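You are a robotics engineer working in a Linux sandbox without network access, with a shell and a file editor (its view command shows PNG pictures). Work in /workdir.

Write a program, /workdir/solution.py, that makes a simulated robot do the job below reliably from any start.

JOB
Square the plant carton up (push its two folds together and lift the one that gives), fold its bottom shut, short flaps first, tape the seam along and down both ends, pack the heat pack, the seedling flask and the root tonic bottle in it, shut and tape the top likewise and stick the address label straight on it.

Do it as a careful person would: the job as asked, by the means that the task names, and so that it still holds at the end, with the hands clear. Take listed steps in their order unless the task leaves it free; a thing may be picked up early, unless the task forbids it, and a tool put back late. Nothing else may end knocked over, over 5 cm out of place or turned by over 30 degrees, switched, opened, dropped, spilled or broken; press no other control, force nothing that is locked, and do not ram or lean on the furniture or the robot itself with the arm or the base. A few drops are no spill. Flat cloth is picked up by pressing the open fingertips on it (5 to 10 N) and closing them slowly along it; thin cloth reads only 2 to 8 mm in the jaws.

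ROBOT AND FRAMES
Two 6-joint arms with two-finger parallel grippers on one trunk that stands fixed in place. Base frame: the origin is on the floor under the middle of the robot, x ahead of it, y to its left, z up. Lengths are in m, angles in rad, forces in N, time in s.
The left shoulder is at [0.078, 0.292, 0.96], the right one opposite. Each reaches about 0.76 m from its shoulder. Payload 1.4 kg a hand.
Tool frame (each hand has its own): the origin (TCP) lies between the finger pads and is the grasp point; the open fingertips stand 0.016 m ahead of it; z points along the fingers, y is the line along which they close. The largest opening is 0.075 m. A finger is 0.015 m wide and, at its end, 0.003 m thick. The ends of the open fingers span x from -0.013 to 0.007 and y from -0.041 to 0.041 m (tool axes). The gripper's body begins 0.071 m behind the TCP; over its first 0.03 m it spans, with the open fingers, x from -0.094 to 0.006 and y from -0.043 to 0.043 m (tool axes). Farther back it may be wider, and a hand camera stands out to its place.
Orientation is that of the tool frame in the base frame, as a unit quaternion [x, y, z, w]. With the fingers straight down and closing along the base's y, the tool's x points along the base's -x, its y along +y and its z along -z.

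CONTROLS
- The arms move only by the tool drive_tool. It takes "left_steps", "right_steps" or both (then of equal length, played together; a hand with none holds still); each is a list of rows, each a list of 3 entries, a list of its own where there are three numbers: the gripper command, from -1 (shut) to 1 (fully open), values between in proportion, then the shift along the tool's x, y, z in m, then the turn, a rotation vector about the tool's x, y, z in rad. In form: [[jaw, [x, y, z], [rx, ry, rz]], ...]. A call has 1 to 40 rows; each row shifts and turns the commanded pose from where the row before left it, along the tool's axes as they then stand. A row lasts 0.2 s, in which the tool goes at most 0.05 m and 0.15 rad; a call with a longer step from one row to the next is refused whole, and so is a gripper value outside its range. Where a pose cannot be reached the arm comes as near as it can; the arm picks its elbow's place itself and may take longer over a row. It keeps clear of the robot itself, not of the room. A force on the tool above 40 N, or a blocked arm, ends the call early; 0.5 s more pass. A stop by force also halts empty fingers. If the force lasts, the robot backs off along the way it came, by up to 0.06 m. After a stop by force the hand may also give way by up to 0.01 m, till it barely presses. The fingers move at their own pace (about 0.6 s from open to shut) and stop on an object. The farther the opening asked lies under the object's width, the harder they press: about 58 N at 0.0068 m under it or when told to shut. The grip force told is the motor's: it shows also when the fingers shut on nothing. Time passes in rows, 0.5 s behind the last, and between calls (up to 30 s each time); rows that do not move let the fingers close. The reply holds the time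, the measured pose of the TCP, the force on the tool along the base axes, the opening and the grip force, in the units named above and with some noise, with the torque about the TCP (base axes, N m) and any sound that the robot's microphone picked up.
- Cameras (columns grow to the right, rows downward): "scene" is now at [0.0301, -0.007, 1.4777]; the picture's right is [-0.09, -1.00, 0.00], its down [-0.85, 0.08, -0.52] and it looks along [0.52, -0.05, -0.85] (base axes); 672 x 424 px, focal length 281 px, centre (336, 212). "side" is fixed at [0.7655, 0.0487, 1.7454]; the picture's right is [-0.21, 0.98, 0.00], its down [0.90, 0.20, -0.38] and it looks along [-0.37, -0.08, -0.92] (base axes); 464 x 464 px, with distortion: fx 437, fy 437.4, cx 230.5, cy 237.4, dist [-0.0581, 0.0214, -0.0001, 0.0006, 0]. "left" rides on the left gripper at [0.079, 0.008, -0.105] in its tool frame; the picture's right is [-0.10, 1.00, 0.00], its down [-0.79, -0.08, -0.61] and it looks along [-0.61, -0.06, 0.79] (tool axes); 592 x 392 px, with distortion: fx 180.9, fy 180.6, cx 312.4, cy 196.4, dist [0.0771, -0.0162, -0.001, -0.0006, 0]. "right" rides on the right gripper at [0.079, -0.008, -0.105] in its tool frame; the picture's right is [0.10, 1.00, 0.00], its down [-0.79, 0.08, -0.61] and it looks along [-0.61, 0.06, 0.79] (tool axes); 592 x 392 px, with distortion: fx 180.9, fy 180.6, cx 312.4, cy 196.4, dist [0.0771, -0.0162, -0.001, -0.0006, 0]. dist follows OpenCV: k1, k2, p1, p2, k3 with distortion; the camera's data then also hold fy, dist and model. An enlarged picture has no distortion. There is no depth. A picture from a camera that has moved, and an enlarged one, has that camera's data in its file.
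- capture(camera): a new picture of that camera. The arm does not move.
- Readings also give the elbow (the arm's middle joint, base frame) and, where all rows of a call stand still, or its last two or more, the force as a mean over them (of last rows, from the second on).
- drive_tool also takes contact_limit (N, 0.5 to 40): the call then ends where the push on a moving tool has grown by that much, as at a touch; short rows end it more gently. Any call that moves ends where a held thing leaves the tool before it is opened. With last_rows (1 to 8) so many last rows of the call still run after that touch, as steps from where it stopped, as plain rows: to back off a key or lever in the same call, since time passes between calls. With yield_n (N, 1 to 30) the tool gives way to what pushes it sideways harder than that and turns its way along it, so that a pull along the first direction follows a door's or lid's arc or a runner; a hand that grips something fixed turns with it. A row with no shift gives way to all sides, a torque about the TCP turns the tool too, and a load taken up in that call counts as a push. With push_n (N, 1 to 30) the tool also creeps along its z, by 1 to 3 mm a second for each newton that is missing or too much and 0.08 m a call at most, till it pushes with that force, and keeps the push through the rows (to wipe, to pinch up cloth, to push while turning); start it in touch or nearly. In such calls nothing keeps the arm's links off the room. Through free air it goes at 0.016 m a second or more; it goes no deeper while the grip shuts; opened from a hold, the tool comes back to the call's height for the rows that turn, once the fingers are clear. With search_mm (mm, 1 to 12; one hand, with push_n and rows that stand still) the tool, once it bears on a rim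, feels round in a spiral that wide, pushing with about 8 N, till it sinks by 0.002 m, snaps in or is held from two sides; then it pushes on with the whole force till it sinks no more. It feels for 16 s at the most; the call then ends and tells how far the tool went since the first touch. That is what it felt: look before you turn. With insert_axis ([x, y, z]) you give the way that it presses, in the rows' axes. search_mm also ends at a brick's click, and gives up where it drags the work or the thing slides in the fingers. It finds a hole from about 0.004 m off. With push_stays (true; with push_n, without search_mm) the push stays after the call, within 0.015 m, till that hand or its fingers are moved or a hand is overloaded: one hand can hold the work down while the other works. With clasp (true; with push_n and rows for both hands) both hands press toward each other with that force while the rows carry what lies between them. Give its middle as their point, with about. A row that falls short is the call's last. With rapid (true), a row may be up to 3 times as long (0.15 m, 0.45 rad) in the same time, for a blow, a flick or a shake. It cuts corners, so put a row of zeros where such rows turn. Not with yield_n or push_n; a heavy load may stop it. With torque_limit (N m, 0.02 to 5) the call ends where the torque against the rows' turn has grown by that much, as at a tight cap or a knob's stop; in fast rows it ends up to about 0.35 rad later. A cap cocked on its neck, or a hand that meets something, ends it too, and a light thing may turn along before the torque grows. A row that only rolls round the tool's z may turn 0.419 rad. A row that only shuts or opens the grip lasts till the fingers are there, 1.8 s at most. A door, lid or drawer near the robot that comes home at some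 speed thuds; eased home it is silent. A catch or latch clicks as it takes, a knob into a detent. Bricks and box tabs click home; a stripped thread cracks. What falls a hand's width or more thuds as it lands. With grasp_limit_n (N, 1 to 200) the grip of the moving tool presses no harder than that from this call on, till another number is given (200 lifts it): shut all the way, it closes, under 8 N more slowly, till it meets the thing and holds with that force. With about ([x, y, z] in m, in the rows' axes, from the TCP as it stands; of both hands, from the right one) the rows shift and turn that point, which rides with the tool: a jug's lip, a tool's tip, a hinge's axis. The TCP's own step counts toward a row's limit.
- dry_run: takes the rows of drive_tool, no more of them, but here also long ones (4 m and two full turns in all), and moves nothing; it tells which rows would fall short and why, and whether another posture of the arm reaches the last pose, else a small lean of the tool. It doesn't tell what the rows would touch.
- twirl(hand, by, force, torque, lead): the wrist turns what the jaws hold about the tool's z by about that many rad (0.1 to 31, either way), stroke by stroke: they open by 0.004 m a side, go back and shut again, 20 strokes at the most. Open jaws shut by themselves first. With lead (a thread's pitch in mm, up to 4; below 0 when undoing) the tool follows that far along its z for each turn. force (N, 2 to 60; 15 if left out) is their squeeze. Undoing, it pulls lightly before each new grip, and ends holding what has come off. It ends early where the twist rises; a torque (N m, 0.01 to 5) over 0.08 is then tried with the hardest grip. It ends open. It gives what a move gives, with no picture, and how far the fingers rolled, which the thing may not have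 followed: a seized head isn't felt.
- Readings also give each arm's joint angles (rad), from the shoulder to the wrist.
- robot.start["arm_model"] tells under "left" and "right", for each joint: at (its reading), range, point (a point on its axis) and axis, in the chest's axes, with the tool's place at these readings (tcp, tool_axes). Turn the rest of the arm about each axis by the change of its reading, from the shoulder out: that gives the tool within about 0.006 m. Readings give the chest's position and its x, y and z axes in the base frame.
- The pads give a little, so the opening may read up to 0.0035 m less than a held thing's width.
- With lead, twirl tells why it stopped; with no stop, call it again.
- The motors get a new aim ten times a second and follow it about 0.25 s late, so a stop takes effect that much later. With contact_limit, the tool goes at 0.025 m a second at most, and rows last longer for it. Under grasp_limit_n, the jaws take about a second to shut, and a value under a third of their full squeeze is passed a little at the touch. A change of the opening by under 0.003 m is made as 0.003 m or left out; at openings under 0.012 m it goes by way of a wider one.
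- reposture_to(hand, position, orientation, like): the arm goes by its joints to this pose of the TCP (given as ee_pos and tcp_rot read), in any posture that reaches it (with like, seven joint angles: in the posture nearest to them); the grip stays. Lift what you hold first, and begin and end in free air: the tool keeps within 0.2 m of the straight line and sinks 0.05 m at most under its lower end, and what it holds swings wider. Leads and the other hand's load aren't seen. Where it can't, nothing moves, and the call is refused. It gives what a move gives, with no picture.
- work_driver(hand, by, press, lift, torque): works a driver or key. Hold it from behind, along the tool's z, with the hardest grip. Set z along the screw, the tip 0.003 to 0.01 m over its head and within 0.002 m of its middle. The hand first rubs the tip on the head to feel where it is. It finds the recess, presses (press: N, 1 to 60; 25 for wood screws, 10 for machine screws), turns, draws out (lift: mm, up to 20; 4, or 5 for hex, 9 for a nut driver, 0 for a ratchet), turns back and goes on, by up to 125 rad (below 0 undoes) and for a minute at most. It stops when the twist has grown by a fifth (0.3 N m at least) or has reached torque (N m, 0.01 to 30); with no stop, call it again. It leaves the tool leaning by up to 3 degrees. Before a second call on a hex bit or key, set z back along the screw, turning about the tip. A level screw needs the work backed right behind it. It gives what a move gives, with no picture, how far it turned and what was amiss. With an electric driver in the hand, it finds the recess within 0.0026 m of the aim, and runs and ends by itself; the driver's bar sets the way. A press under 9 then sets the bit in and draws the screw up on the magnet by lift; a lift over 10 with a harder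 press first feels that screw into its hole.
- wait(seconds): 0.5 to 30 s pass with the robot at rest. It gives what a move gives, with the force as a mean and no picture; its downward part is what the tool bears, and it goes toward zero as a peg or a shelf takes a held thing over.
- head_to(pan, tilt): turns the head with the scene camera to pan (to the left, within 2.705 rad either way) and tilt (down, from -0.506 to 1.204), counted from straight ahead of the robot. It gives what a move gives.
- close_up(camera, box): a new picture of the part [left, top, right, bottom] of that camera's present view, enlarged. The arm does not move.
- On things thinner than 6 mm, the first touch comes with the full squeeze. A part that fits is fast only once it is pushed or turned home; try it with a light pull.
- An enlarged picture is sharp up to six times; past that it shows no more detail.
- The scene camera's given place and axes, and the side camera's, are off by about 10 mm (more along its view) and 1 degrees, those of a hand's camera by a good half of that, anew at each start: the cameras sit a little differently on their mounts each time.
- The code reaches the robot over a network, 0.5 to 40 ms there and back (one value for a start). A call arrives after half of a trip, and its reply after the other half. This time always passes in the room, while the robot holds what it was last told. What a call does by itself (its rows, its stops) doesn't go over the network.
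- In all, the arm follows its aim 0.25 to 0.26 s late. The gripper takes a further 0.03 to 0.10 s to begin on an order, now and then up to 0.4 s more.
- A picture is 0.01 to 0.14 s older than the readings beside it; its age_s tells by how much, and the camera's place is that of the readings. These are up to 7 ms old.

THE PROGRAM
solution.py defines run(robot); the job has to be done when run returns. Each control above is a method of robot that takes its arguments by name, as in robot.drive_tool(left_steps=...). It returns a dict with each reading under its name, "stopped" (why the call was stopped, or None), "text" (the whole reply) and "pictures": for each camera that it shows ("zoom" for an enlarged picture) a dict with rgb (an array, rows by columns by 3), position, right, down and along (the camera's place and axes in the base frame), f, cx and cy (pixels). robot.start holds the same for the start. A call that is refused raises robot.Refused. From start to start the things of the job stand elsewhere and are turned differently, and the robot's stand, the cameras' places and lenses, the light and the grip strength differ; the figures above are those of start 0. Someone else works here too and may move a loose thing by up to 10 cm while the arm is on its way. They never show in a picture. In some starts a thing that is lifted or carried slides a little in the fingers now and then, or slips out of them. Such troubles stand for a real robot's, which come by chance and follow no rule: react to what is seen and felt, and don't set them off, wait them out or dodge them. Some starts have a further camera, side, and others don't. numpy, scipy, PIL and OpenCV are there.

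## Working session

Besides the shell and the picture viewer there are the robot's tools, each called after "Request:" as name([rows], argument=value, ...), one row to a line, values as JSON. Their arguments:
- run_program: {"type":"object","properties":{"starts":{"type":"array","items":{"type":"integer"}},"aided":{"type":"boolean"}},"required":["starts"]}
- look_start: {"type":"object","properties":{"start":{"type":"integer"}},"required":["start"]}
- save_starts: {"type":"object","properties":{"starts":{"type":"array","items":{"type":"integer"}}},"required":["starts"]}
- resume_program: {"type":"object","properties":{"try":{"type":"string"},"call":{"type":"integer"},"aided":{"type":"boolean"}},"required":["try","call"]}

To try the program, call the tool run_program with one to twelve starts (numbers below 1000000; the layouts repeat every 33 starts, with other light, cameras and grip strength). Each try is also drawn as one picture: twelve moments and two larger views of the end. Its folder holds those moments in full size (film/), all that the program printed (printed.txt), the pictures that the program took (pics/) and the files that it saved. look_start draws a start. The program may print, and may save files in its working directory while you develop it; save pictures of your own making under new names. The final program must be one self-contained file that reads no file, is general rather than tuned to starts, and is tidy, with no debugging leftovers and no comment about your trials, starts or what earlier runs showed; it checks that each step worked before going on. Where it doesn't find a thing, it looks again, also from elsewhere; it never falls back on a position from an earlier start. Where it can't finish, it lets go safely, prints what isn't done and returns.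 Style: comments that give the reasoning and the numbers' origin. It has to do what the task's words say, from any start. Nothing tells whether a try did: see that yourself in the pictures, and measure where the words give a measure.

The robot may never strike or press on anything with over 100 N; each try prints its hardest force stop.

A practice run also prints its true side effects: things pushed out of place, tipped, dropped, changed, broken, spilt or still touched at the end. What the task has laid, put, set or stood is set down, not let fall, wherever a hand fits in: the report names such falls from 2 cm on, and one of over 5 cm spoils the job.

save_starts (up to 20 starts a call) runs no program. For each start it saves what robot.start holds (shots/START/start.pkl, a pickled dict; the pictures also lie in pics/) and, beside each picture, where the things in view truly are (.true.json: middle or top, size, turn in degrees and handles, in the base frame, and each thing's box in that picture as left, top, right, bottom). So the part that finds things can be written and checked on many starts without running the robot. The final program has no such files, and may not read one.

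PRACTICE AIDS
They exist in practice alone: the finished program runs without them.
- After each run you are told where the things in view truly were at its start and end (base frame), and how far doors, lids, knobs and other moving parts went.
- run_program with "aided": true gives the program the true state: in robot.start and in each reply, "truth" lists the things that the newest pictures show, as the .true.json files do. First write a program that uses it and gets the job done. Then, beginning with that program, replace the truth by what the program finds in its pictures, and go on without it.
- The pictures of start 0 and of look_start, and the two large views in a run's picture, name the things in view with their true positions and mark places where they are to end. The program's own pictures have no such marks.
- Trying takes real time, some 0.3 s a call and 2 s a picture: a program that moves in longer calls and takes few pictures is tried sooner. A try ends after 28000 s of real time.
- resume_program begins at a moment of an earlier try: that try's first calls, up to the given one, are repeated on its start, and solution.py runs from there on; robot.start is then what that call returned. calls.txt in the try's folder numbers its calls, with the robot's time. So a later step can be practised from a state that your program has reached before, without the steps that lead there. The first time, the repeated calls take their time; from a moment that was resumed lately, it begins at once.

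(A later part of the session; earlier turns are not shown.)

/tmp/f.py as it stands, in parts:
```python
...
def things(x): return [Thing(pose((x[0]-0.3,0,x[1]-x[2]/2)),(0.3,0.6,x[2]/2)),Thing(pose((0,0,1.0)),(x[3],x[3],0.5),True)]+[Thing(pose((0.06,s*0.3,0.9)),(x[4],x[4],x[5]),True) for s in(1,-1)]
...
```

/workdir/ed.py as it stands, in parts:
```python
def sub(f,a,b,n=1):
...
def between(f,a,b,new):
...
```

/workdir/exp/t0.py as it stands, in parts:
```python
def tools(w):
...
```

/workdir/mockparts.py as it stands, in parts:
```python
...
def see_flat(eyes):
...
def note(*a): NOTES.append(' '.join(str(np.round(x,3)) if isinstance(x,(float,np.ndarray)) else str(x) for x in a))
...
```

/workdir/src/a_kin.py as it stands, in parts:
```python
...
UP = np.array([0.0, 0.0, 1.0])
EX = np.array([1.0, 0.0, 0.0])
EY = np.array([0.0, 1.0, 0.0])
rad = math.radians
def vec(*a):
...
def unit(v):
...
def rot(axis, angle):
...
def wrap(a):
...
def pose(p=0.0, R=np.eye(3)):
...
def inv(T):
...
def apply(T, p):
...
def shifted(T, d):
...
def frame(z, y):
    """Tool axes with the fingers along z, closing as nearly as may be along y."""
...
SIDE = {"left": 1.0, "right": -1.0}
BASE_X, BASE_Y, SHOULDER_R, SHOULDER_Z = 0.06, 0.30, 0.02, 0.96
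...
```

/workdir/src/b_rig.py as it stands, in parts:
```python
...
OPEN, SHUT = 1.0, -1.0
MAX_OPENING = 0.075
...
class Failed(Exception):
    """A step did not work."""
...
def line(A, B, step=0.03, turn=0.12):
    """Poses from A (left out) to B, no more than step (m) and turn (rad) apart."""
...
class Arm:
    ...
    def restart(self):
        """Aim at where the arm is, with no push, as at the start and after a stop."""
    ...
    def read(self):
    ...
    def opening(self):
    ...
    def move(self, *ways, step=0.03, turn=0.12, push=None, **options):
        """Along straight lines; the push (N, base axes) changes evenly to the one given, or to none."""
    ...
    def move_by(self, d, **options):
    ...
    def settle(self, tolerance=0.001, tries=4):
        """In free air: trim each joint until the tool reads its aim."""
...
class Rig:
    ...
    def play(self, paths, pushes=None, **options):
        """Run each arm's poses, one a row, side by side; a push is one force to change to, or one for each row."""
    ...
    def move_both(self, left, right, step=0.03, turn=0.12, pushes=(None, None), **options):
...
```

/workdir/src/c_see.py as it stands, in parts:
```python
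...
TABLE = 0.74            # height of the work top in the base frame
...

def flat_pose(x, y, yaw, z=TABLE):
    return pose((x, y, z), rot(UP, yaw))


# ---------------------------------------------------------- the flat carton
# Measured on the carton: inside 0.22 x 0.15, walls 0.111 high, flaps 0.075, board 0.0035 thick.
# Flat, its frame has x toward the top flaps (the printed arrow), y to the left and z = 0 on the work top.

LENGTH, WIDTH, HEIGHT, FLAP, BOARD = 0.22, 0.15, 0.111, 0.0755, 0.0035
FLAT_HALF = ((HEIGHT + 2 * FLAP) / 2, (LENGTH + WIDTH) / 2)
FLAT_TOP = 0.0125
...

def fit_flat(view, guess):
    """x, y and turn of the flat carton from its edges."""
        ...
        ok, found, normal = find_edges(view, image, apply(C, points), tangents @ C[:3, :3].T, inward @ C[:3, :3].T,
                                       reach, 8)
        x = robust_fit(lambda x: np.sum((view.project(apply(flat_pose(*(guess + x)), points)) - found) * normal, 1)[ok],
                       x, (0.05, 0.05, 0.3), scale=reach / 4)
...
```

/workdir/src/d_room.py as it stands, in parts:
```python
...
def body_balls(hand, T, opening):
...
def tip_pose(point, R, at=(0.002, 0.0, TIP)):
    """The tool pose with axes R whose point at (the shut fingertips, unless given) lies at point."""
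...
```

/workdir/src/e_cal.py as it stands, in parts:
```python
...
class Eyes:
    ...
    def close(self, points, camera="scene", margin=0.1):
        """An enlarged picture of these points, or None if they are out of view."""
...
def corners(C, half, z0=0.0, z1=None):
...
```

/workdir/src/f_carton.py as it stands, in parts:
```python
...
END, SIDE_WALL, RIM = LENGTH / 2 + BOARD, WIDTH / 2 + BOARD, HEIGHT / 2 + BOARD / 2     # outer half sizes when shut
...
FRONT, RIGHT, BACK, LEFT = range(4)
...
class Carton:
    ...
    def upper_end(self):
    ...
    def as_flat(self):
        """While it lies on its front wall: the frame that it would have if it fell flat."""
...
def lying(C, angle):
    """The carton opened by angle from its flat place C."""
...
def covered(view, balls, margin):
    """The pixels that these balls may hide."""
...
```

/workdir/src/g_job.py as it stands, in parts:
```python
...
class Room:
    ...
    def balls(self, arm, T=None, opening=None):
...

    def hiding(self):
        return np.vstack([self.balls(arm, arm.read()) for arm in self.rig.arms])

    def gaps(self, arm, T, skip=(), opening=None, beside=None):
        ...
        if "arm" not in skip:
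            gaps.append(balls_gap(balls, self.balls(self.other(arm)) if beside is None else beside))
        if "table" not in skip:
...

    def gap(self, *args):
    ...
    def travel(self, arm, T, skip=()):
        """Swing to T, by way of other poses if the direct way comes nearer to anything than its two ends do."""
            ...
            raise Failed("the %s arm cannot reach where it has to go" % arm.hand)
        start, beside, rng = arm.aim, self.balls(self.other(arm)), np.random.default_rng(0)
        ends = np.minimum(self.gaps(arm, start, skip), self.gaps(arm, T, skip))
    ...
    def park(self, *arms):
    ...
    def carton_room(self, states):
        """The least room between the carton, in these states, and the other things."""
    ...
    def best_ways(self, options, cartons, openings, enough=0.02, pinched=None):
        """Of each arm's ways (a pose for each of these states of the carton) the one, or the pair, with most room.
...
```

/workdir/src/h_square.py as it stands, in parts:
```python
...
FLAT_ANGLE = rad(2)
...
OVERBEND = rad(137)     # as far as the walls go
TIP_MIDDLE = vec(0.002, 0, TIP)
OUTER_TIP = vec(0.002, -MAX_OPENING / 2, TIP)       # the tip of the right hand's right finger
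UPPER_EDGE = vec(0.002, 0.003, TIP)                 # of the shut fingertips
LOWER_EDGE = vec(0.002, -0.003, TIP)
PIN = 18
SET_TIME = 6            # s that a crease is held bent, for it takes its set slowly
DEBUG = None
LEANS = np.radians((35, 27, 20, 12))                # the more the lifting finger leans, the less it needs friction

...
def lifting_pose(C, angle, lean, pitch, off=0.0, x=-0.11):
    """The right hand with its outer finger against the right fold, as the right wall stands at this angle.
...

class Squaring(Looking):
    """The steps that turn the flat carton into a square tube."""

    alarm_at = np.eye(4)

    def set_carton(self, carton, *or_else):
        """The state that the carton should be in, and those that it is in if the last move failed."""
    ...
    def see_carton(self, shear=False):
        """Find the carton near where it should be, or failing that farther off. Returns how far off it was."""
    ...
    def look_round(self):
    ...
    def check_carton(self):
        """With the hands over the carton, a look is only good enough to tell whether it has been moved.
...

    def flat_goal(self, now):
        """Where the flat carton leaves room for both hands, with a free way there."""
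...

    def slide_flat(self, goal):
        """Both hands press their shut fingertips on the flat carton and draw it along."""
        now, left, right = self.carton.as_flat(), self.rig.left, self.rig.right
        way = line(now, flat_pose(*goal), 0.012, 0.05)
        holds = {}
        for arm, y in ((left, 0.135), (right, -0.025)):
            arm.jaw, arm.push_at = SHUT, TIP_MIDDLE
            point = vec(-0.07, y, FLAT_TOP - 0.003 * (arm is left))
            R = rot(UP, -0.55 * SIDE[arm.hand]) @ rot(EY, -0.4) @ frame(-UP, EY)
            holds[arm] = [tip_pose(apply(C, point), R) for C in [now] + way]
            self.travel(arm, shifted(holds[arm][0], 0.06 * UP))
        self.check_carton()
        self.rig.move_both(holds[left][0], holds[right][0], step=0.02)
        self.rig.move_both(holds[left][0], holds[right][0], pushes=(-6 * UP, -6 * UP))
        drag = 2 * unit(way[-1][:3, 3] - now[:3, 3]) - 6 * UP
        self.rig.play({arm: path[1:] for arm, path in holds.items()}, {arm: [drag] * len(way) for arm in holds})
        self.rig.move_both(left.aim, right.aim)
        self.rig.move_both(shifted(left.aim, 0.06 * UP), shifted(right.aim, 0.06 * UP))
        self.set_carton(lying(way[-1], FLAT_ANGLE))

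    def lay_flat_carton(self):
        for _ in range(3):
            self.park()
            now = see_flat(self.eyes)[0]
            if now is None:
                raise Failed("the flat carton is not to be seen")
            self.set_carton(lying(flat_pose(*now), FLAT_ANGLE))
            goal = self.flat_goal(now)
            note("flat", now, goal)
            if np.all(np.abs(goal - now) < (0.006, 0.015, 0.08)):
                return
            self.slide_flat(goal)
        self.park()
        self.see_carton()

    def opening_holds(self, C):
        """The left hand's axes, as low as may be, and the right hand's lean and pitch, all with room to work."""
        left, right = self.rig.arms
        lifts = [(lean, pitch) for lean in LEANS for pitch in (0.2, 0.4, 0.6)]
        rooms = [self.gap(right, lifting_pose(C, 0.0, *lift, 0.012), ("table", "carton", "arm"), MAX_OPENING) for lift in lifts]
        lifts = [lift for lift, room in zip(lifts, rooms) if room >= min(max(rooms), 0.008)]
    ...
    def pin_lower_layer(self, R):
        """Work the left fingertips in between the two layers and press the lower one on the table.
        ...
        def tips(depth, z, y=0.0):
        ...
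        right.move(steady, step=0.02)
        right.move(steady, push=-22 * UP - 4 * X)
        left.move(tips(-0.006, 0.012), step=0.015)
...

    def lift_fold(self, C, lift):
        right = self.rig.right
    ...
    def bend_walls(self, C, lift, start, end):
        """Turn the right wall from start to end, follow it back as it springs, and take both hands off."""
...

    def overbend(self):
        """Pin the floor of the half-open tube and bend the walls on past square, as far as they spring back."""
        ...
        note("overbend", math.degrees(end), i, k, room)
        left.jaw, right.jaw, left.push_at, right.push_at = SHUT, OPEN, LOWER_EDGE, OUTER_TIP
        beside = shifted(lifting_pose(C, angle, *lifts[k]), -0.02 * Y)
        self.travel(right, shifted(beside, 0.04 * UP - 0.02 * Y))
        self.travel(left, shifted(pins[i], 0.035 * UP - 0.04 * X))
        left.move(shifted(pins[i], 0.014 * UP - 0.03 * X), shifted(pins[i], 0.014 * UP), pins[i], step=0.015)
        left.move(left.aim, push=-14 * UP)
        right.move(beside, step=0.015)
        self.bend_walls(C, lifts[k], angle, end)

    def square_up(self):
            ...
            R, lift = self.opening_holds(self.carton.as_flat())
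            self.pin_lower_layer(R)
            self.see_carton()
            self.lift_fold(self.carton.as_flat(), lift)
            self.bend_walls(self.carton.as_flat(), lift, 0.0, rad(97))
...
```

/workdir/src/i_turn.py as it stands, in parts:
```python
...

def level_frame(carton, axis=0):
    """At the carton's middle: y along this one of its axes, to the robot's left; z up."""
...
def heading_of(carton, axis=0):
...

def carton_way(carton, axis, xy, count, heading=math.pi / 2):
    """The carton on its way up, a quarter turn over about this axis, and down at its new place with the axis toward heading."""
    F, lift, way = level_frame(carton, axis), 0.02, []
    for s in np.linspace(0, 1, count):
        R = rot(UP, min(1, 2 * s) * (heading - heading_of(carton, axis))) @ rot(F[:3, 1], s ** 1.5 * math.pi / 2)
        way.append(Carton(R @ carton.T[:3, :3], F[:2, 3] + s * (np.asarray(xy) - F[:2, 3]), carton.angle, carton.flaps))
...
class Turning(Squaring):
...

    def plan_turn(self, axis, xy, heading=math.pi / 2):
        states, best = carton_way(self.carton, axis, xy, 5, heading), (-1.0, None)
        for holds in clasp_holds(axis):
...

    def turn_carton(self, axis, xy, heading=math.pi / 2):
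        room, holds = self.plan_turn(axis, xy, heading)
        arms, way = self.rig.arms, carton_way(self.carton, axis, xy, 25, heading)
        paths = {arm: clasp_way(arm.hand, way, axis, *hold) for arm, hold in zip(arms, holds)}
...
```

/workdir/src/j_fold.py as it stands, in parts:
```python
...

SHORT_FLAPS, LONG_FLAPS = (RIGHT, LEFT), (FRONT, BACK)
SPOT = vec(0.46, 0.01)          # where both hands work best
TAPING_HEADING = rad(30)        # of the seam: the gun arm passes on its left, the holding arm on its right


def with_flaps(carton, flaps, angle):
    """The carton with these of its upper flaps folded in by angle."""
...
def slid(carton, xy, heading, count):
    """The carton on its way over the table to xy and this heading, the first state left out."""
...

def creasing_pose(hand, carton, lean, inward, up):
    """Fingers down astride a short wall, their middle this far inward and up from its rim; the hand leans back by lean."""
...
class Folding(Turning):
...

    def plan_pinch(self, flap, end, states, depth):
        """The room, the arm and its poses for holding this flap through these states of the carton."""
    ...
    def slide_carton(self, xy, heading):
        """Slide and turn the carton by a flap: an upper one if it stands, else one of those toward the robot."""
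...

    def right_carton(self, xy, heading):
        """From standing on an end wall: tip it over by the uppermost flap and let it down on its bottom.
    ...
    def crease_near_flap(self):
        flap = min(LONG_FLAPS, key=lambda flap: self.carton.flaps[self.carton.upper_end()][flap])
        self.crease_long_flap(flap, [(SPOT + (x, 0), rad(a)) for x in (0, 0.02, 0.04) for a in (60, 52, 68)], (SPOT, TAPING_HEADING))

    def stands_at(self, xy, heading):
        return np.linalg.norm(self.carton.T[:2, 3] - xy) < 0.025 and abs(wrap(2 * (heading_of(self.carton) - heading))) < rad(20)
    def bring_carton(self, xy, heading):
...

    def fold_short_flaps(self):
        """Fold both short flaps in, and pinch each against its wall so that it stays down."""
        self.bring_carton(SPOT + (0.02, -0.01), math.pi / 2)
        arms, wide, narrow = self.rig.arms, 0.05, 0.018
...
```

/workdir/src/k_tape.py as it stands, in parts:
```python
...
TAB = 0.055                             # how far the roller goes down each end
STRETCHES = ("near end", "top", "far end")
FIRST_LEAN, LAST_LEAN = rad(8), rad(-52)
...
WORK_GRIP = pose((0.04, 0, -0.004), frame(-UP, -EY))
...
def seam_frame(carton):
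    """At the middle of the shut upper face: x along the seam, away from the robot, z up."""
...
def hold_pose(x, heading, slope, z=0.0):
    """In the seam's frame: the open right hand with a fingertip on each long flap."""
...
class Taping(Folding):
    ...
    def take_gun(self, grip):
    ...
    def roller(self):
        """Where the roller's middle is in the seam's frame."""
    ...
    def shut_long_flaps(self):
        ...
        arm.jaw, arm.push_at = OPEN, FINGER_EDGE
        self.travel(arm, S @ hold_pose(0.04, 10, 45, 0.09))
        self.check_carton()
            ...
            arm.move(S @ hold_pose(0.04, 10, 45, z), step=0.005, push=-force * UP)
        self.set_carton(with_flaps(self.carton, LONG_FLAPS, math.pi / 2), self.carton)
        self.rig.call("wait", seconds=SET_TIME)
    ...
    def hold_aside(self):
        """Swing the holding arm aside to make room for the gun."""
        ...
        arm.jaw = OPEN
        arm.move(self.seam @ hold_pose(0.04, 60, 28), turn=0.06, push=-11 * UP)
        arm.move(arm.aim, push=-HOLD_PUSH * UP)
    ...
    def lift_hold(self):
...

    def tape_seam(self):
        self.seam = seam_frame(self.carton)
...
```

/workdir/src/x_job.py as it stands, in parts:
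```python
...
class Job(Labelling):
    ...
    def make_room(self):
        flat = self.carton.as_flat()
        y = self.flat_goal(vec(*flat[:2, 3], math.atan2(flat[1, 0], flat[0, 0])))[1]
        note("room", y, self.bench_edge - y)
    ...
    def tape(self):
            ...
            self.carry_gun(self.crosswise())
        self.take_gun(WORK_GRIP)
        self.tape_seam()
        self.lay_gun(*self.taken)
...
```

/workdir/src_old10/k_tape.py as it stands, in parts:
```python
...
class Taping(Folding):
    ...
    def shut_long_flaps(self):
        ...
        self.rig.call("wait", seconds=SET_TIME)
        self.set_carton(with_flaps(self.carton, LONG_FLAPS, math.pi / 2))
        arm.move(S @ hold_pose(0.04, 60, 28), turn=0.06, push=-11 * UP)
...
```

```bash
cd /workdir && cp -r src src_old11 && python3 - <<'E'
from ed import *
import re
rd=lambda f:open(f).read()
sq,tu,fo=rd('src/h_square.py'),rd('src/i_turn.py'),rd('src/j_fold.py')
def cut(s,a,b):
    i=s.index(a);k=s.index(b,i) if b else len(s)
    return s[:i]+s[k:],s[i:k]
sq,look=cut(sq,"    alarm_at = np.eye(4)","    def flat_goal")
tu,lev=cut(tu,"def level_frame","def carton_way")
fo,fl=cut(fo,"def with_flaps","def creasing_pose")
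fo,pin=cut(fo,"    def plan_pinch","    def right_carton")
fo,_=cut(fo,"SHORT_FLAPS, LONG_FLAPS =","SPOT =")
sq=sq.replace("DEBUG = None\n","").replace("class Squaring(Looking)","class Squaring(Handling)")
hold='''

# ------------------------------------------- watching the carton and sliding it

SHORT_FLAPS, LONG_FLAPS = (RIGHT, LEFT), (FRONT, BACK)
DEBUG = None


'''+lev+fl+'''class Handling(Looking):
    """The carton's state is kept as a model, which is fitted to a picture after every move."""

'''+look+pin+'''    def with_room(self, plan, enough=0.005):
        """plan(carton) gives its room first. If that is short, the carton is slid to where it is not."""
        best, (x, y) = plan(self.carton), self.carton.T[:2, 3]
        most, goal = best[0] + 0.003, None
        for xy in (vec(a, y + s * (0.02 - y)) for s in (1, 0.7, 0.4, 0) for a in (x, 0.50, 0.53, 0.47)):
            if most > enough + 0.003:
                break
            states = slid(self.carton, xy, math.pi / 2, 4)
            if self.carton_room(states[1:]) > 0.008 and (room := plan(states[-1])[0]) > most:
                most, goal = room, xy
        note("with room", best[0], most, goal)
        if goal is not None:
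            self.slide_carton(goal, math.pi / 2)
            self.park()
            self.see_carton(shear=self.carton.angle < rad(86))
            best = plan(self.carton)
        if best[0] < -0.004:
            raise Failed("the hands find no room at the carton")
        return best
'''
open('src/h_hold.py','w').write(hold);open('src/h_square.py','w').write(sq);open('src/i_turn.py','w').write(tu);open('src/j_fold.py','w').write(fo)

between('src/h_square.py',"    def slide_flat(self, goal):","    def opening_holds",'''    def slide_flat(self, goal):
        """Both hands press their shut fingertips on the flat carton and draw it along."""
        now, arms = self.carton.as_flat(), self.rig.arms
        way = [now] + line(now, flat_pose(*goal), 0.012, 0.05)
        spots = ([vec(-0.07, 0.135, FLAT_TOP - 0.003)], [vec(-0.07, y, FLAT_TOP) for y in (-0.025, -0.08)])
        options = {arm: [[tip_pose(apply(C, spot), rot(UP, -heading * SIDE[arm.hand]) @ rot(EY, -lean) @ frame(-UP, EY)) for C in way]
                         for lean in (0.4, 0.55, 0.7) for heading in (0.55, 0.8, 0.3) for spot in own] for arm, own in zip(arms, spots)}
        *chosen, room = self.best_ways({arm: [[shifted(path[0], 0.06 * UP), path[0], path[-1]] for path in paths] for arm, paths in options.items()},
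                                       [lying(C, 0.0) for C in (now, now, way[-1])], dict.fromkeys(arms, 0.0), 0.008)
        note("slide flat", chosen, room)
        holds = {arm: options[arm][i] for arm, i in zip(arms, chosen)}
        for arm, path in holds.items():
            arm.jaw, arm.push_at = SHUT, TIP_MIDDLE
            self.travel(arm, shifted(path[0], 0.06 * UP))
        self.check_carton()
        self.rig.move_both(*(path[0] for path in holds.values()), step=0.02)
        self.rig.move_both(*(arm.aim for arm in arms), pushes=(-7 * UP, -7 * UP))
        drags = [2 * unit((path[-1] - path[0])[:3, 3]) - 7 * UP for path in holds.values()]
        self.rig.play({arm: path[1:] for arm, path in holds.items()}, {arm: [drag] * (len(way) - 1) for arm, drag in zip(arms, drags)})
        behind = [np.clip((arm.aim - arm.read())[:3, 3], -0.015, 0.015) * (1, 1, 0) for arm in arms]
        note("behind", behind)
        self.rig.move_both(*(shifted(arm.aim, d) for arm, d in zip(arms, behind)), step=0.005, pushes=drags)
        self.rig.move_both(*(path[-1] for path in holds.values()))
        self.rig.move_both(*(shifted(arm.aim, 0.06 * UP) for arm in arms))
        self.set_carton(lying(way[-1], FLAT_ANGLE))

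    def lay_flat_carton(self):
        for slides_left in (3, 2, 1, 0):
            self.park()
            now = see_flat(self.eyes)[0]
            if now is None:
                raise Failed("the flat carton is not to be seen")
            self.set_carton(lying(flat_pose(*now), FLAT_ANGLE))
            goal = self.flat_goal(now)
            note("flat", now, goal)
            if not slides_left or np.all(np.abs(goal - now) < (0.006, 0.015, 0.08)):
                return
            self.slide_flat(goal)

''')
between('src/h_square.py',"        right.move(steady, push=-22 * UP - 4 * X)","    def lift_fold",'''        right.move(steady, push=-16 * UP - 2 * X)
        left.move(tips(-0.006, 0.012), step=0.015)
        left.settle(0.0007)
        left.move(tips(-0.006, 0.0055), step=0.003)
        left.settle(0.0007)
        before, gave, hold = right.read()[:3, 3], 0.0, -16 * UP - 6 * X
        self.rig.move_both(tips(0.005, 0.008), steady, step=0.002, pushes=(3 * X, -16 * UP - 4 * X))
        for k, depth in enumerate((0.010, 0.015, 0.019, 0.022, 0.024, 0.026, 0.028, 0.03)):     # sawing eases the friction
            y = 0.02 * (-1) ** k
            self.rig.move_both(tips(depth + gave, 0.011, y), steady, step=0.008, pushes=(5 * X + UP + 2 * np.sign(y) * Y, hold))
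            gave = max(0.0, (right.read()[:3, 3] - before) @ X)
            reached = apply(inv(C) @ left.read(), UPPER_EDGE)[0] + FLAT_HALF[0] - gave
            note("saw", depth, reached, right.read()[:3, 3] - before)
            if reached > 0.016:
                break
        self.rig.move_both(tips(depth + gave, 0.0085, -0.3 * y), steady, step=0.008, pushes=(4 * X, hold))
        left.push_at = LOWER_EDGE
        self.rig.move_both(left.read(), steady, pushes=(-PIN * UP + X, -16 * UP - X))
        note("pinned", apply(inv(C) @ left.read(), left.push_at), right.read()[:3, 3] - before)
        right.move(right.aim)
        right.move_by(0.05 * UP)
        self.park(right)
        view = self.eyes.close(corners(C, FLAT_HALF), margin=0.1)
        seen = fit_flat(view, vec(*(C[:2, 3] + gave * X[:2]), yaw_of(C)), ~covered(view, self.hiding(), 0.015))
        note("flat now", vec(*C[:2, 3], yaw_of(C)), seen)
        if DEBUG: DEBUG("pinned")
        self.set_carton(lying(flat_pose(*seen), FLAT_ANGLE))

''')
sub('src/h_square.py',"            self.pin_lower_layer(R)\n            self.see_carton()\n","            self.pin_lower_layer(R)\n")
between('src/h_square.py',"    def overbend(self):","        left.jaw, right.jaw, left.push_at, right.push_at = SHUT, OPEN, LOWER_EDGE, OUTER_TIP",'''    def plan_overbend(self, carton):
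        (left, right), C, angles = self.rig.arms, carton.as_flat(), np.linspace(carton.angle, OVERBEND, 4)
        pins = [tip_pose(apply(C, (x, y, BOARD)), rot(UP, heading) @ rot(EY, pitch) @ frame(EX, UP), LOWER_EDGE)
                for x in (-0.10, -0.11) for y in (0.07, 0.09, 0.11) for pitch in np.radians((34, 42, 50)) for heading in (0, -0.3, 0.3)]
        lifts = [(lean, pitch, 0.0, x) for x in (-0.01, -0.04, -0.08) for lean in LEANS[:2] for pitch in (0.2, 0.5)]
        i, k, room = self.best_ways({left: [[T] * 4 for T in pins], right: [[lifting_pose(C, a, *lift) for a in angles] for lift in lifts]},
                                    [lying(C, a) for a in angles], {left: 0.0, right: MAX_OPENING}, 0.012)
        note("overbend", carton.T[:2, 3], i, k, room)
        return room, pins[i], lifts[k]

    def overbend(self):
        """Pin the floor of the half-open tube and bend the walls on past square, as far as they spring back."""
        _, pin, lift = self.with_room(self.plan_overbend, 0.002)
        (left, right), C, angle = self.rig.arms, self.carton.as_flat(), self.carton.angle
        X, Y = C[:3, 0], C[:3, 1]
''')
s=rd('src/h_square.py').replace("pins[i], 0.0","pin, 0.0").replace("0.014 * UP), pins[i], step","0.014 * UP), pin, step").replace("*lifts[k]), -0.02","*lift), -0.02").replace("self.bend_walls(C, lifts[k], angle, end)","self.bend_walls(C, lift, angle, OVERBEND)")
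open('src/h_square.py','w').write(s)
sub('src/c_see.py',"def fit_flat(view, guess):","def fit_flat(view, guess, usable=None):")
sub('src/c_see.py',"reach, 8)\n        x = robust_fit","reach, 8, usable)\n        x = robust_fit")
sub('src/c_see.py',"def flat_pose(x, y, yaw, z=TABLE):\n    return pose((x, y, z), rot(UP, yaw))\n","def flat_pose(x, y, yaw, z=TABLE):\n    return pose((x, y, z), rot(UP, yaw))\n\n\ndef yaw_of(T):\n    return math.atan2(T[1, 0], T[0, 0])\n")
sub('src/i_turn.py',"""    def plan_turn(self, axis, xy, heading=math.pi / 2):
        states, best = carton_way(self.carton, axis, xy, 5, heading), (-1.0, None)""","""    def plan_turn(self, axis, xy, carton):
        states, best = carton_way(carton, axis, xy, 5), (-1.0, None)""")
sub('src/i_turn.py',"""    def turn_carton(self, axis, xy, heading=math.pi / 2):
        room, holds = self.plan_turn(axis, xy, heading)
        arms, way = self.rig.arms, carton_way(self.carton, axis, xy, 25, heading)""","""    def turn_carton(self, axis, xy):
        _, holds = self.with_room(partial(self.plan_turn, axis, xy))
        arms, way = self.rig.arms, carton_way(self.carton, axis, xy, 25)""")
sub('src/i_turn.py',"def carton_way(carton, axis, xy, count, heading=math.pi / 2):","def carton_way(carton, axis, xy, count):")
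sub('src/i_turn.py',"with the axis toward heading.","with the axis square to the robot.")
sub('src/i_turn.py',"(heading - heading_of(carton, axis))","(math.pi / 2 - heading_of(carton, axis))")

# tape
sub('src/j_fold.py',"TAPING_HEADING = rad(30)        # of the seam: the gun arm passes on its left, the holding arm on its right","TAPING_SPOT = vec(0.445, 0.055)\nTAPING_HEADING = rad(30)        # of the seam: the gun arm passes on its left, the holding arm on its right")
sub('src/j_fold.py',"(SPOT, TAPING_HEADING))","(TAPING_SPOT, TAPING_HEADING))")
between('src/j_fold.py',"    def stands_at","    def fold_short_flaps",'''    def bring_carton(self, xy, heading, distance, angle):
        """Slide it, unless it stands within this distance and angle of the place."""
        for _ in range(3):
            if np.linalg.norm(self.carton.T[:2, 3] - xy) < distance and abs(wrap(2 * (heading_of(self.carton) - heading))) < 2 * angle:
                return
            self.slide_carton(xy, heading)
            self.look_round()

''')
sub('src/j_fold.py',"self.bring_carton(SPOT + (0.02, -0.01), math.pi / 2)","self.bring_carton(SPOT + (0.02, -0.01), math.pi / 2, 0.025, rad(10))")
s=rd('src/k_tape.py').replace("hold_pose(0.04, 10, 45","hold_pose(0.05, 10, 45").replace("hold_pose(0.04, 60, 28)","hold_pose(0.05, 62, 27)").replace("LONG_FLAPS, math.pi / 2), self.carton)","LONG_FLAPS, math.pi / 2))")
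open('src/k_tape.py','w').write(s)
between('src/k_tape.py',"    def tape_seam(self):",None,'''    def break_off(self):
        """The gun leaves first, while the other hand still holds the carton against the tape's pull."""
        left, right = self.rig.arms
        left.restart()
        if self.things["carton"].gap(self.balls(left)) < 0.03:
            out = 0.02 * unit(self.seam[:3, :3] @ (self.roller() * (1, 0, 0)))
            left.move(shifted(left.aim, out + 0.01 * UP), lean_in(left, shifted(left.aim, out + 0.12 * UP)), step=0.012)
        if self.things["carton"].gap(self.balls(right)) < 0.03:
            self.lift_hold()
        if self.is_untaped() and self.carton.flaps[self.carton.upper_end()][FRONT] > SPRUNG:
            self.set_carton(with_flaps(self.carton, LONG_FLAPS, SPRUNG))

    def is_untaped(self):
        return all(end != self.carton.upper_end() for end, _ in self.taped)

    def tape_seam(self):
        self.seam = seam_frame(self.carton)
        try:
            self.shut_long_flaps()
            self.hold_aside()
            edge = self.tape_first_end()
            self.tape_top(edge)
            self.tape_last_end(edge + 2 * END)
        except Mishap:
            self.break_off()
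            raise
        self.lift_hold()
        self.park(self.rig.right)
''') if False else None
s=rd('src/k_tape.py');s=s[:s.index("    def tape_seam(self):")]+'''    def break_off(self):
        """The gun leaves first, while the other hand still holds the carton against the tape's pull."""
        left, right = self.rig.arms
        left.restart()
        if self.things["carton"].gap(self.balls(left)) < 0.03:
            out = 0.02 * unit(self.seam[:3, :3] @ (self.roller() * (1, 0, 0)))
            left.move(shifted(left.aim, out + 0.01 * UP), lean_in(left, shifted(left.aim, out + 0.12 * UP)), step=0.012)
        if self.things["carton"].gap(self.balls(right)) < 0.03:
            self.lift_hold()
        if self.is_untaped() and self.carton.flaps[self.carton.upper_end()][FRONT] > SPRUNG:
            self.set_carton(with_flaps(self.carton, LONG_FLAPS, SPRUNG))

    def is_untaped(self):
        return all(end != self.carton.upper_end() for end, _ in self.taped)

    def tape_seam(self):
        self.seam = seam_frame(self.carton)
        try:
            self.shut_long_flaps()
            self.hold_aside()
            edge = self.tape_first_end()
            self.tape_top(edge)
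            self.tape_last_end(edge + 2 * END)
        except Mishap:
            self.break_off()
            raise
        self.lift_hold()
        self.park(self.rig.right)
'''
s=s.replace('STRETCHES = (','SPRUNG = rad(54)                        # where long flaps rest that have been pressed shut\nSTRETCHES = (')
open('src/k_tape.py','w').write(s)
sub('src/x_job.py',"""        self.take_gun(WORK_GRIP)
        self.tape_seam()""","""        if self.is_untaped():
            self.bring_carton(TAPING_SPOT, TAPING_HEADING, 0.015, rad(5))
        self.take_gun(WORK_GRIP)
        self.tape_seam()""")
sub('src/x_job.py',"vec(*flat[:2, 3], math.atan2(flat[1, 0], flat[0, 0]))","vec(*flat[:2, 3], yaw_of(flat))")
sub('src/g_job.py',"""    def hiding(self):""",'''    def beside(self, arm):
        """The other arm, both where it is and where it is told to be: the robot's own check goes by the latter."""
        other = self.other(arm)
        return np.vstack([self.balls(other), body_balls(other.hand, other.told, other.opening())])

    def hiding(self):''')
sub('src/g_job.py',"self.balls(self.other(arm)) if beside is None else beside","self.beside(arm) if beside is None else beside")
sub('src/g_job.py',"arm.aim, self.balls(self.other(arm)), np","arm.aim, self.beside(arm), np")
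E
grep -n "atan2(.*\[1, 0\]" src/*.py | cut -c1-140; sed -n '/def overbend/,/def square_up/p' src/h_square.py; cat src/l_pack.py; cat mj; cat mockparts.py | head -60
```

```text
src/c_see.py:138:    return math.atan2(T[1, 0], T[0, 0])
src/g_look.py:34:        self.put(name, flat_pose(*T[:2, 3], math.atan2(T[1, 0], T[0, 0]), FRAME_Z[name]))
src/g_look.py:54:        note("see", name, camera, T[:2, 3], math.degrees(math.atan2(T[1, 0], T[0, 0])), "share %.2f moved %.4f" % (share, a
src/l_pack.py:90:        self.put(name, flat_pose(*I[:2, 3], math.atan2(I[1, 0], I[0, 0]), FRAME_Z[name]))
    def overbend(self):
        """Pin the floor of the half-open tube and bend the walls on past square, as far as they spring back."""
        _, pin, lift = self.with_room(self.plan_overbend, 0.002)
        (left, right), C, angle = self.rig.arms, self.carton.as_flat(), self.carton.angle
        X, Y = C[:3, 0], C[:3, 1]
        left.jaw, right.jaw, left.push_at, right.push_at = SHUT, OPEN, LOWER_EDGE, OUTER_TIP
        beside = shifted(lifting_pose(C, angle, *lift), -0.02 * Y)
        self.travel(right, shifted(beside, 0.04 * UP - 0.02 * Y))
        self.travel(left, shifted(pin, 0.035 * UP - 0.04 * X))
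        left.move(shifted(pin, 0.014 * UP - 0.03 * X), shifted(pin, 0.014 * UP), pin, step=0.015)
        left.move(left.aim, push=-14 * UP)
        right.move(beside, step=0.015)
        self.bend_walls(C, lift, angle, OVERBEND)

    def square_up(self):


# -------------------------------------------------------------------- packing
# Hand and camera together are 0.2 m long, and the carton 0.22 m. To reach its floor with the heat pack, the hand
# goes in lengthwise. Flask and bottle are tall enough for the camera to stay outside, over a long flap; they stand
# at mid-length, where the short flaps pass them by as they are creased.

ITEM_GRIP = 12          # N
PACKING_HEADING = rad(-37)      # of the carton's length: straight away from the left shoulder


def item_grip(name, slope, back, depth):
    """In the item's frame: the fingertips this far back from its middle and under its top."""
    return tip_pose(vec(-back, 0, HALF[name][2] - depth), pointing(0, rad(slope), math.pi), TIP_MIDDLE)


def width_at(name, grip):
    """The item's width in this grip: the bottle is narrower at its cap."""
    return 0.023 if name == "bottle" and grip is PACKING[name][0] else 2 * HALF[name][1]


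# For each item: the grip, and the item's place in a frame on the carton's floor.
PACKING = {"heat pack": (item_grip("heat pack", 72, 0.02, 0.015), pose((0.058, -0.02, 0.018), rot(EX, rad(-8)))),
           "flask": (item_grip("flask", 93, 0, 0.016), pose((-0.002, 0.038, 0.040), rot(UP, rad(-90)))),
           "bottle": (item_grip("bottle", 90, 0, 0.013), pose((-0.011, -0.04, 0.043), rot(UP, rad(90))))}


class Packing(Taping):
    """The left hand puts the items in from above; those that stand too far off for that are fetched nearer first."""

    def floor(self):
        return shifted(level_frame(self.carton, 1), (TABLE + BOARD - self.carton.T[2, 3]) * UP)

    def room_at(self, arm, T, opening=MAX_OPENING):
        """The room at T and on the way up from it. The fingers alone may come close to the table."""
        if arm.margin(T) < 0.04:
            return -1.0
        body = self.balls(arm, T, opening)[len(self.held[arm.hand]) + FINGER_BALLS:]
        return min((body[:, 2] - body[:, 3]).min() - TABLE,
                   *(self.gap(arm, P, ("table", "arm"), opening) for P in (T, self.above(arm, T, 0.03), self.above(arm, T, 0.06))))

    def above(self, arm, T, height):
        return lean_in(arm, shifted(T, height * UP))

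    def plan_take(self, name, grips, skews=(0,)):
        """The room, the tool's pose and the grip for taking this item; of equal ones, the first grip."""
        arm, I, best = self.rig.left, self.things[name].T, (-1.0, None, None)
        turns = np.arange(0, 360, 12) if self.things[name].is_round else np.add.outer(skews, (0, 180)).ravel()
        for grip in grips:
            for turn in np.radians(turns):
                T = I @ pose(R=rot(UP, turn)) @ grip
                P = lean_in(arm, T)
                tilt = apart(P, T)[1]
                if tilt < rad(7):
                    best = max(best, (min(self.room_at(arm, P), 0.008) + 0.001 * min(arm.margin(P), 0.5) - 0.01 * tilt, P, grip), key=lambda b: b[0])
            if best[0] > 0.008:
                break
        return best

    def take(self, name, T, grip):
        arm, held = self.rig.left, inv(self.places[name]) @ T
        arm.jaw, arm.push_at = OPEN, TIP_MIDDLE
        T = self.reach_for(name, arm, lambda: (self.above(arm, self.places[name] @ held, 0.08), self.places[name] @ held))
        arm.move(self.above(arm, T, 0.03))
        arm.settle(0.002)
        arm.move(T, step=0.012)
        arm.settle()
        self.pick_up(arm, name, grip, width_at(name, grip), ITEM_GRIP)
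        self.held["left"] = placed_balls(inv(grip), shape_of(name, pose()).shell())
        arm.move(self.above(arm, T, 0.03), self.above(arm, T, 0.06), step=0.015)

    def set_down(self, name, I, grip, height):
        """Lower the item from this height to its place I, let go of it with little play, and rise again."""
        arm = self.rig.left
        way = [lean_in(arm, shifted(I @ grip, h * UP), I[:3, 3] + h * UP) for h in np.linspace(height, 0, 7)]
        self.travel(arm, way[0])
        arm.move(way[1])
        arm.settle(0.002)
        if DEBUG: DEBUG("over")
        arm.move(*way[2:], step=0.012)
        arm.settle(0.002, 2)
        arm.move_by(-0.002 * UP)
        if DEBUG: DEBUG("in")
        if arm.opening() < 0.01:
            raise Mishap("the %s has slipped from the jaws" % name)
        arm.load = None
        arm.grip(jaw_for(arm.opening() + 0.011))
        self.held["left"] = np.zeros((0, 4))
        arm.move(*way[-2::-1], step=0.02)
        self.put(name, flat_pose(*I[:2, 3], math.atan2(I[1, 0], I[0, 0]), FRAME_Z[name]))

    def plan_fetch(self, name):
        grips = [item_grip(name, slope, back, depth) for slope in (70, 60, 50, 42, 35, 28) for back, depth in
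                 (((0, 0.03), (0, 0.042)) if self.things[name].is_round else ((0.02, 0.016), (0, 0.016), (-0.02, 0.016)))]
        return self.plan_take(name, grips, (0, -12, 12))

    def free_spot(self, name, grip, stored):
        """A spot far to the left, where this grip can set the item down, and the packing grip can take it and those stored."""
        arm, best = self.rig.left, (-1.0, None)
        others = [t for other, t in self.things.items() if other != name]
        hands = [self.balls(arm, self.plan_take(other, [PACKING[other][0]])[1], MAX_OPENING) for other in stored]
        middles = [np.array([(*t.T[:3, 3], t.half[1] + 0.005)]) for t in others if t.is_round]
        for y in self.bench_edge - np.arange(0.035, 0.2, 0.02):
            for x in np.arange(self.table_edge + 0.04, 0.6, 0.02):
                I = pose((x, y, FRAME_Z[name]), rot(UP, math.atan2(y - BASE_Y, x - BASE_X)))
                item, worth = shape_of(name, I), 0.1 * y - 0.02 * abs(x - (0.55 if name == "heat pack" else 0.3))
                room = min(0.015, arm.margin(I @ PACKING[name][0]) / 8 + 0.005, arm.margin(I @ grip) / 8)
                if room + worth > best[0]:
                    room = min(room, clearance(item.shell(), others) - 0.005, *map(item.gap, hands + middles),
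                               *(self.gap(arm, lean_in(arm, I @ g), ("table", "arm", name), MAX_OPENING) for g in (grip, PACKING[name][0])))
                    best = max(best, (room + worth, I, room), key=lambda b: b[0])
        note("spot", name, best[1][:2, 3], best[2])
        return best[1]

    def drag_heat_pack(self):
        """Where it lies too far off and crosswise for the jaws, draw it nearer under the shut fingertips."""
        arm, I, best = self.rig.left, self.places["heat pack"], (-1.0, None)
        others = [t for name, t in self.things.items() if name != "heat pack"]
        shell, goal = self.things["heat pack"].shell(), vec(0.52, self.bench_edge - 0.08, I[2, 3])
        need = min(0.01, clearance(shell, others) - 0.002)
        point = max((apply(I, (s * 0.025, 0, HALF["heat pack"][2])) for s in (-1, 1)), key=lambda p: p[1] - p[0])
        heading = math.atan2(point[1] - BASE_Y, point[0] - BASE_X)
        for d in (length * vec(math.cos(a), math.sin(a), 0) for a in np.radians(np.arange(60, 270, 15)) for length in (0.05, 0.1, 0.15, 0.2)):
            gain = np.linalg.norm(I[:3, 3] - goal) - np.linalg.norm(I[:3, 3] + d - goal)
            if gain > best[0] and all(clearance(shell + (*(s * d), 0), others) > need for s in (0.25, 0.5, 0.75, 1)):
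                for slope, roll in ((slope, roll) for slope in (55, 45, 38, 30) for roll in (180, 120, -120)):
                    T = tip_pose(point, pointing(heading, rad(slope), rad(roll)))
                    if min(self.gap(arm, shifted(T, s), ("arm", "heat pack"), 0.0) for s in (0.03 * UP, *np.linspace(0 * d, d, 6))) > 0.004:
                        best = (gain, T, d)
                        break
        note("drag", best[0], best[-1])
        if best[0] < 0.04:
            return False
        held, d = inv(I) @ best[1], best[2]
        arm.jaw, arm.push_at = SHUT, TIP_MIDDLE
        T = self.reach_for("heat pack", arm, lambda: (self.above(arm, self.places["heat pack"] @ held, 0.06), self.places["heat pack"] @ held))
        arm.move(shifted(T, 0.015 * UP))
        arm.settle(0.002)
        arm.move(T, step=0.008)
        arm.move(T, push=-7 * UP)
        arm.move_by(0.1 * d, step=0.005, push=-7 * UP + 1.8 * unit(d))
        arm.move_by(0.9 * d, step=0.01, push=arm.push)
        arm.move(arm.aim)
        self.put("heat pack", shifted(self.places["heat pack"], d))
        arm.move_by(0.03 * UP)
        self.park(arm)
        self.search("heat pack")
        return True

    def in_the_way(self, edge):
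        """The items that do not stand to the left of edge, or not where the packing grip can take them."""
        return [name for name in ITEMS if name in self.places and
                (self.things[name].rim()[:, 1].min() < edge or self.plan_take(name, [PACKING[name][0]])[0] < 0.004)]

    def clear_table(self, edge):
        for _ in range(12):
            plans = {name: self.plan_fetch(name) for name in self.in_the_way(edge)}
            stored = [name for name in ITEMS if name in self.places and name not in plans]
            if not plans:
                return True
            name = max(plans, key=lambda name: round(plans[name][0], 3) + 0.001 * self.places[name][1, 3])
            room, T, grip = plans[name]
            note("fetch", name, room)
            if room > 0.002:
                I = self.free_spot(name, grip, stored)
                self.take(name, T, grip)
                self.set_down(name, I, grip, 0.06)
            elif not ("heat pack" in plans and self.drag_heat_pack()):
                break
            self.look_round()
        return False

    def pack(self, name):
        grip, place = PACKING[name]
        self.bring_carton(SPOT, PACKING_HEADING)
        self.clear_table(0.0)
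        self.take(name, self.plan_take(name, [grip])[1], grip)
        self.set_down(name, self.floor() @ place, grip, 0.21)
        self.lifted(name)
#!/usr/bin/env python3
"""./mj [-v] [-sN] starts... : the job (its first N steps) on the mock"""
import os
os.environ['OMP_NUM_THREADS']='1'
import sys,time
exec(open('/workdir/tools.py').read())
cv2.setNumThreads(1)
V='-v' in sys.argv;N=next((int(a[2:]) for a in sys.argv if a.startswith('-s')),99)
K=next((a[2:].split(',') for a in sys.argv if a.startswith('-k')),[])
def one(s):
    w=mock(s);t0=time.time();out=[];im=None
    for n,(step,fn,ok) in enumerate(w.steps()[:N]):
        WARN.clear();NOTES.clear();err=''
        try:
            fn();w.look_round()
            if not ok(): err=' NOT OK'
        except Failed as e: err=' FAILED '+str(e)+' @'+'>'.join(f.name for f in traceback.extract_tb(e.__traceback__)[1:])
        except Exception as e: err=' EXC '+traceback.format_exc()[-300:]
        for k in list(WARN):
            if k[0].startswith('pin_lower') and 'told' in k[1] and WARN[k]>-0.008 or k[1].endswith('told far') and WARN[k]>-0.16 or k[1]=='told arms' and WARN[k]>0.02: del WARN[k]
        ks=[x for x in NOTES if x.split()[0] in K]
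        if WARN or err or V or ks: out.append('   %s: %s%s %s'%(step,warns(),err,' | '.join(ks))+(''.join('\n        '+x for x in NOTES if not x.startswith('steer')) if V else ''))
        if n<2: im=draw(w,str(s))
        if err: break
    return '%d (%.0fs)'%(s,time.time()-t0)+'\n'.join(out),im
if __name__=='__main__':
    from multiprocessing import Pool
    S=[int(a) for a in sys.argv[1:] if a[0]!='-'] or range(33);ims=[]
    for s in S: layout(s)
    with Pool(2) as p:
        for r,im in p.imap(one,S): print(r,flush=True);ims.append(im)
    tile(ims,5,330)
def _see(self,shear=False):
    return 0.0
Job.see_carton=_see
Job.see_thing=lambda self,*a:0.0
def see_flat(eyes):
    C=_MW.carton.as_flat();return vec(C[0,3],C[1,3],math.atan2(C[1,0],C[0,0])),None
def note(*a): NOTES.append(' '.join(str(np.round(x,3)) if isinstance(x,(float,np.ndarray)) else str(x) for x in a))
def _pick(self,arm,name,grip,width,force):
    arm.jaw=SHUT;arm.load,self.taken=name,(self.places[name],grip);self.lifted(name)
Job.pick_up=_pick
Job.gun_home=None
Job.free_up_to=9;Job.label_is_down=False;Job.search=lambda *a:None
Job.see_grip=lambda self:self.taken[1]
Job.expect_tape=lambda self,s,n:self.taped.add((self.carton.upper_end(),s))
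Job.check_carton=lambda self:None
```

```bash
cd /workdir && sed -i 's/self.bring_carton(SPOT, PACKING_HEADING)/self.bring_carton(SPOT, PACKING_HEADING, 0.025, rad(10))/; s/math.atan2(I\[1, 0\], I\[0, 0\])/yaw_of(I)/' src/l_pack.py && sed -i 's/math.atan2(T\[1, 0\], T\[0, 0\])/yaw_of(T)/g' src/g_look.py && grep -n "^HALF\|^FRAME_Z\|^FEEDER\|^ITEMS" -A1 src/f_things.py; sed -n '/^def layout/,/^def draw/p' tools.py; cat > /tmp/hp.py <<'E'
exec(open('/workdir/tools.py').read())
for s in range(33):
    w=mock(s);I=w.places['heat pack'];p=I[:2,3]
    b=math.atan2(p[1]-BASE_Y,p[0]-BASE_X);r=math.hypot(p[1]-BASE_Y,p[0]-BASE_X)
    if r>0.5: print(s,p.round(3),'r %.3f dev %.0f'%(r,math.degrees(wrap(2*(yaw_of(I)-b))/2)),'rR %.2f'%math.hypot(p[1]+BASE_Y,p[0]-BASE_X),'edge %.2f bench %.2f'%(w.table_edge,w.bench_edge),'C',w.carton.as_flat()[:2,3].round(2),'fetch %.3f'%w.plan_fetch('heat pack')[0])
E
python3 /tmp/hp.py
```

```text
7:HALF = {"heat pack": (0.045, 0.025, 0.011), "flask": (0.0265, 0.0265, 0.0395), "bottle": (0.019, 0.019, 0.041),
8-        "label": (0.057, 0.038, 0.0005)}
9:ITEMS = ("flask", "bottle", "heat pack")
10-ROLL = vec(0.130, 0.027, 0)
11:FRAME_Z = {"gun": TABLE + 0.029, "label": TABLE + 0.075, **{name: TABLE + HALF[name][2] for name in ITEMS}}
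12:FEEDER = Thing(pose((0.026, 0, -0.0375)), (0.059, 0.06, 0.0375))        # in the label's frame, whose -x end overhangs
13-
def layout(start):
    f='/workdir/layouts.pkl';L=pickle.load(open(f,'rb')) if os.path.exists(f) else {}
    if start not in L:
        t=truth0(start);P={}
        for k,n in {'flask':'seedling flask','bottle':'root tonic bottle','heat pack':'heat pack','gun':'green tape gun','label':'address label'}.items():
            if n in t: o=t[n];P[k]=flat_pose(*(o['handles'][0] if k=='gun' else o['centre'])[:2],rad(o['yaw']+90*(k=='label')),FRAME_Z[k])
        if start==4: P['gun']=flat_pose(0.529,0.354,0,FRAME_Z['gun'])
        if start==32: P['gun']=flat_pose(0.503,0.422,0,FRAME_Z['gun'])
        e=round(find_table(View(pickle.load(open(f'/workdir/shots/{start}/start.pkl','rb'))['pictures']['scene']))[0]/0.05)*0.05
        L[start]=(P,e,round((P['gun'][1,3]+0.078-0.426)/0.05)*0.05+0.426,true_flat(start));pickle.dump(L,open(f,'wb'))
    return L[start]
def mock(start=None,w=None):
    Rig.play=_mockplay;Rig.call=lambda *a,**k:None
    if w is None:
        w=Job.__new__(Job);rig=Rig.__new__(Rig);rig.reply={}
        for h in HANDS: rig.reply.update({h+'_ee_pos':PARK[h][:3,3],h+'_tcp_rot':Rotation.from_matrix(PARK[h][:3,:3]).as_quat(),h+'_opening':0.075})
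        rig.left,rig.right=rig.arms=[Arm(rig,h) for h in HANDS];w.rig=rig;w.eyes=None;w.taped=set();Room.__init__(w,rig)
        P,e,b,flat=layout(start);w.set_table(e,b)
        for k,T in P.items(): w.put(k,T)
        w.set_carton(lying(flat_pose(*flat),FLAT_ANGLE))
    w.rig.job=w;w.rig.rows=0
    exec(open('/workdir/mockparts.py').read(),globals())
    globals()['_MW']=w;NOTES.clear();WARN.clear();return w
def draw(w,title='',S=400,extra=()):
0 [0.641 0.237] r 0.584 dev 30 rR 0.79 edge 0.30 bench 0.43 C [ 0.42 -0.03] fetch 0.008
1 [0.637 0.208] r 0.584 dev -73 rR 0.77 edge 0.30 bench 0.43 C [ 0.48 -0.04] fetch -0.005
2 [0.596 0.253] r 0.538 dev -38 rR 0.77 edge 0.25 bench 0.48 C [0.38 0.06] fetch 0.008
3 [0.628 0.202] r 0.576 dev 30 rR 0.76 edge 0.30 bench 0.43 C [ 0.47 -0.  ] fetch 0.009
4 [0.694 0.195] r 0.643 dev 17 rR 0.80 edge 0.35 bench 0.43 C [ 0.51 -0.01] fetch 0.005
5 [0.619 0.342] r 0.561 dev -57 rR 0.85 edge 0.30 bench 0.53 C [0.44 0.08] fetch 0.007
6 [0.705 0.297] r 0.645 dev -19 rR 0.88 edge 0.35 bench 0.58 C [0.48 0.14] fetch 0.008
9 [0.669 0.316] r 0.609 dev -88 rR 0.87 edge 0.30 bench 0.53 C [0.51 0.06] fetch -1.000
10 [0.618 0.335] r 0.559 dev -34 rR 0.85 edge 0.30 bench 0.53 C [0.47 0.05] fetch 0.008
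11 [0.628 0.355] r 0.571 dev -9 rR 0.87 edge 0.35 bench 0.53 C [0.53 0.1 ] fetch 0.005
12 [0.687 0.204] r 0.634 dev 9 rR 0.80 edge 0.35 bench 0.38 C [ 0.48 -0.05] fetch 0.000
13 [0.659 0.208] r 0.606 dev -9 rR 0.79 edge 0.35 bench 0.38 C [ 0.49 -0.02] fetch -0.004
14 [0.667 0.394] r 0.614 dev 8 rR 0.92 edge 0.35 bench 0.58 C [0.47 0.13] fetch 0.008
15 [0.628 0.305] r 0.568 dev -4 rR 0.83 edge 0.35 bench 0.48 C [0.53 0.05] fetch 0.005
16 [0.571 0.357] r 0.514 dev 13 rR 0.83 edge 0.25 bench 0.53 C [0.4  0.07] fetch 0.009
17 [0.593 0.217] r 0.539 dev 69 rR 0.74 edge 0.30 bench 0.43 C [ 0.47 -0.03] fetch 0.008
18 [0.587 0.308] r 0.527 dev -8 rR 0.80 edge 0.30 bench 0.48 C [0.46 0.05] fetch -0.001
19 [0.67  0.244] r 0.613 dev -3 rR 0.82 edge 0.30 bench 0.43 C [0.5 0. ] fetch 0.008
21 [0.561 0.28 ] r 0.501 dev 17 rR 0.77 edge 0.25 bench 0.48 C [0.42 0.03] fetch 0.009
23 [0.562 0.251] r 0.504 dev 23 rR 0.75 edge 0.30 bench 0.43 C [ 0.49 -0.01] fetch 0.008
26 [0.633 0.326] r 0.574 dev 63 rR 0.85 edge 0.35 bench 0.53 C [0.46 0.09] fetch 0.008
27 [0.587 0.249] r 0.529 dev 29 rR 0.76 edge 0.30 bench 0.43 C [ 0.44 -0.05] fetch 0.009
28 [0.716 0.251] r 0.658 dev -90 rR 0.86 edge 0.35 bench 0.48 C [0.51 0.04] fetch -1.000
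29 [0.578 0.255] r 0.520 dev 2 rR 0.76 edge 0.30 bench 0.43 C [ 0.48 -0.  ] fetch 0.005
30 [0.613 0.245] r 0.556 dev -10 rR 0.78 edge 0.30 bench 0.43 C [ 0.49 -0.02] fetch 0.003
31 [0.686 0.205] r 0.633 dev -62 rR 0.80 edge 0.35 bench 0.43 C [ 0.52 -0.02] fetch -0.026
32 [ 0.694 -0.018] r 0.709 dev -46 rR 0.69 edge 0.35 bench 0.48 C [0.52 0.07] fetch -0.032
```

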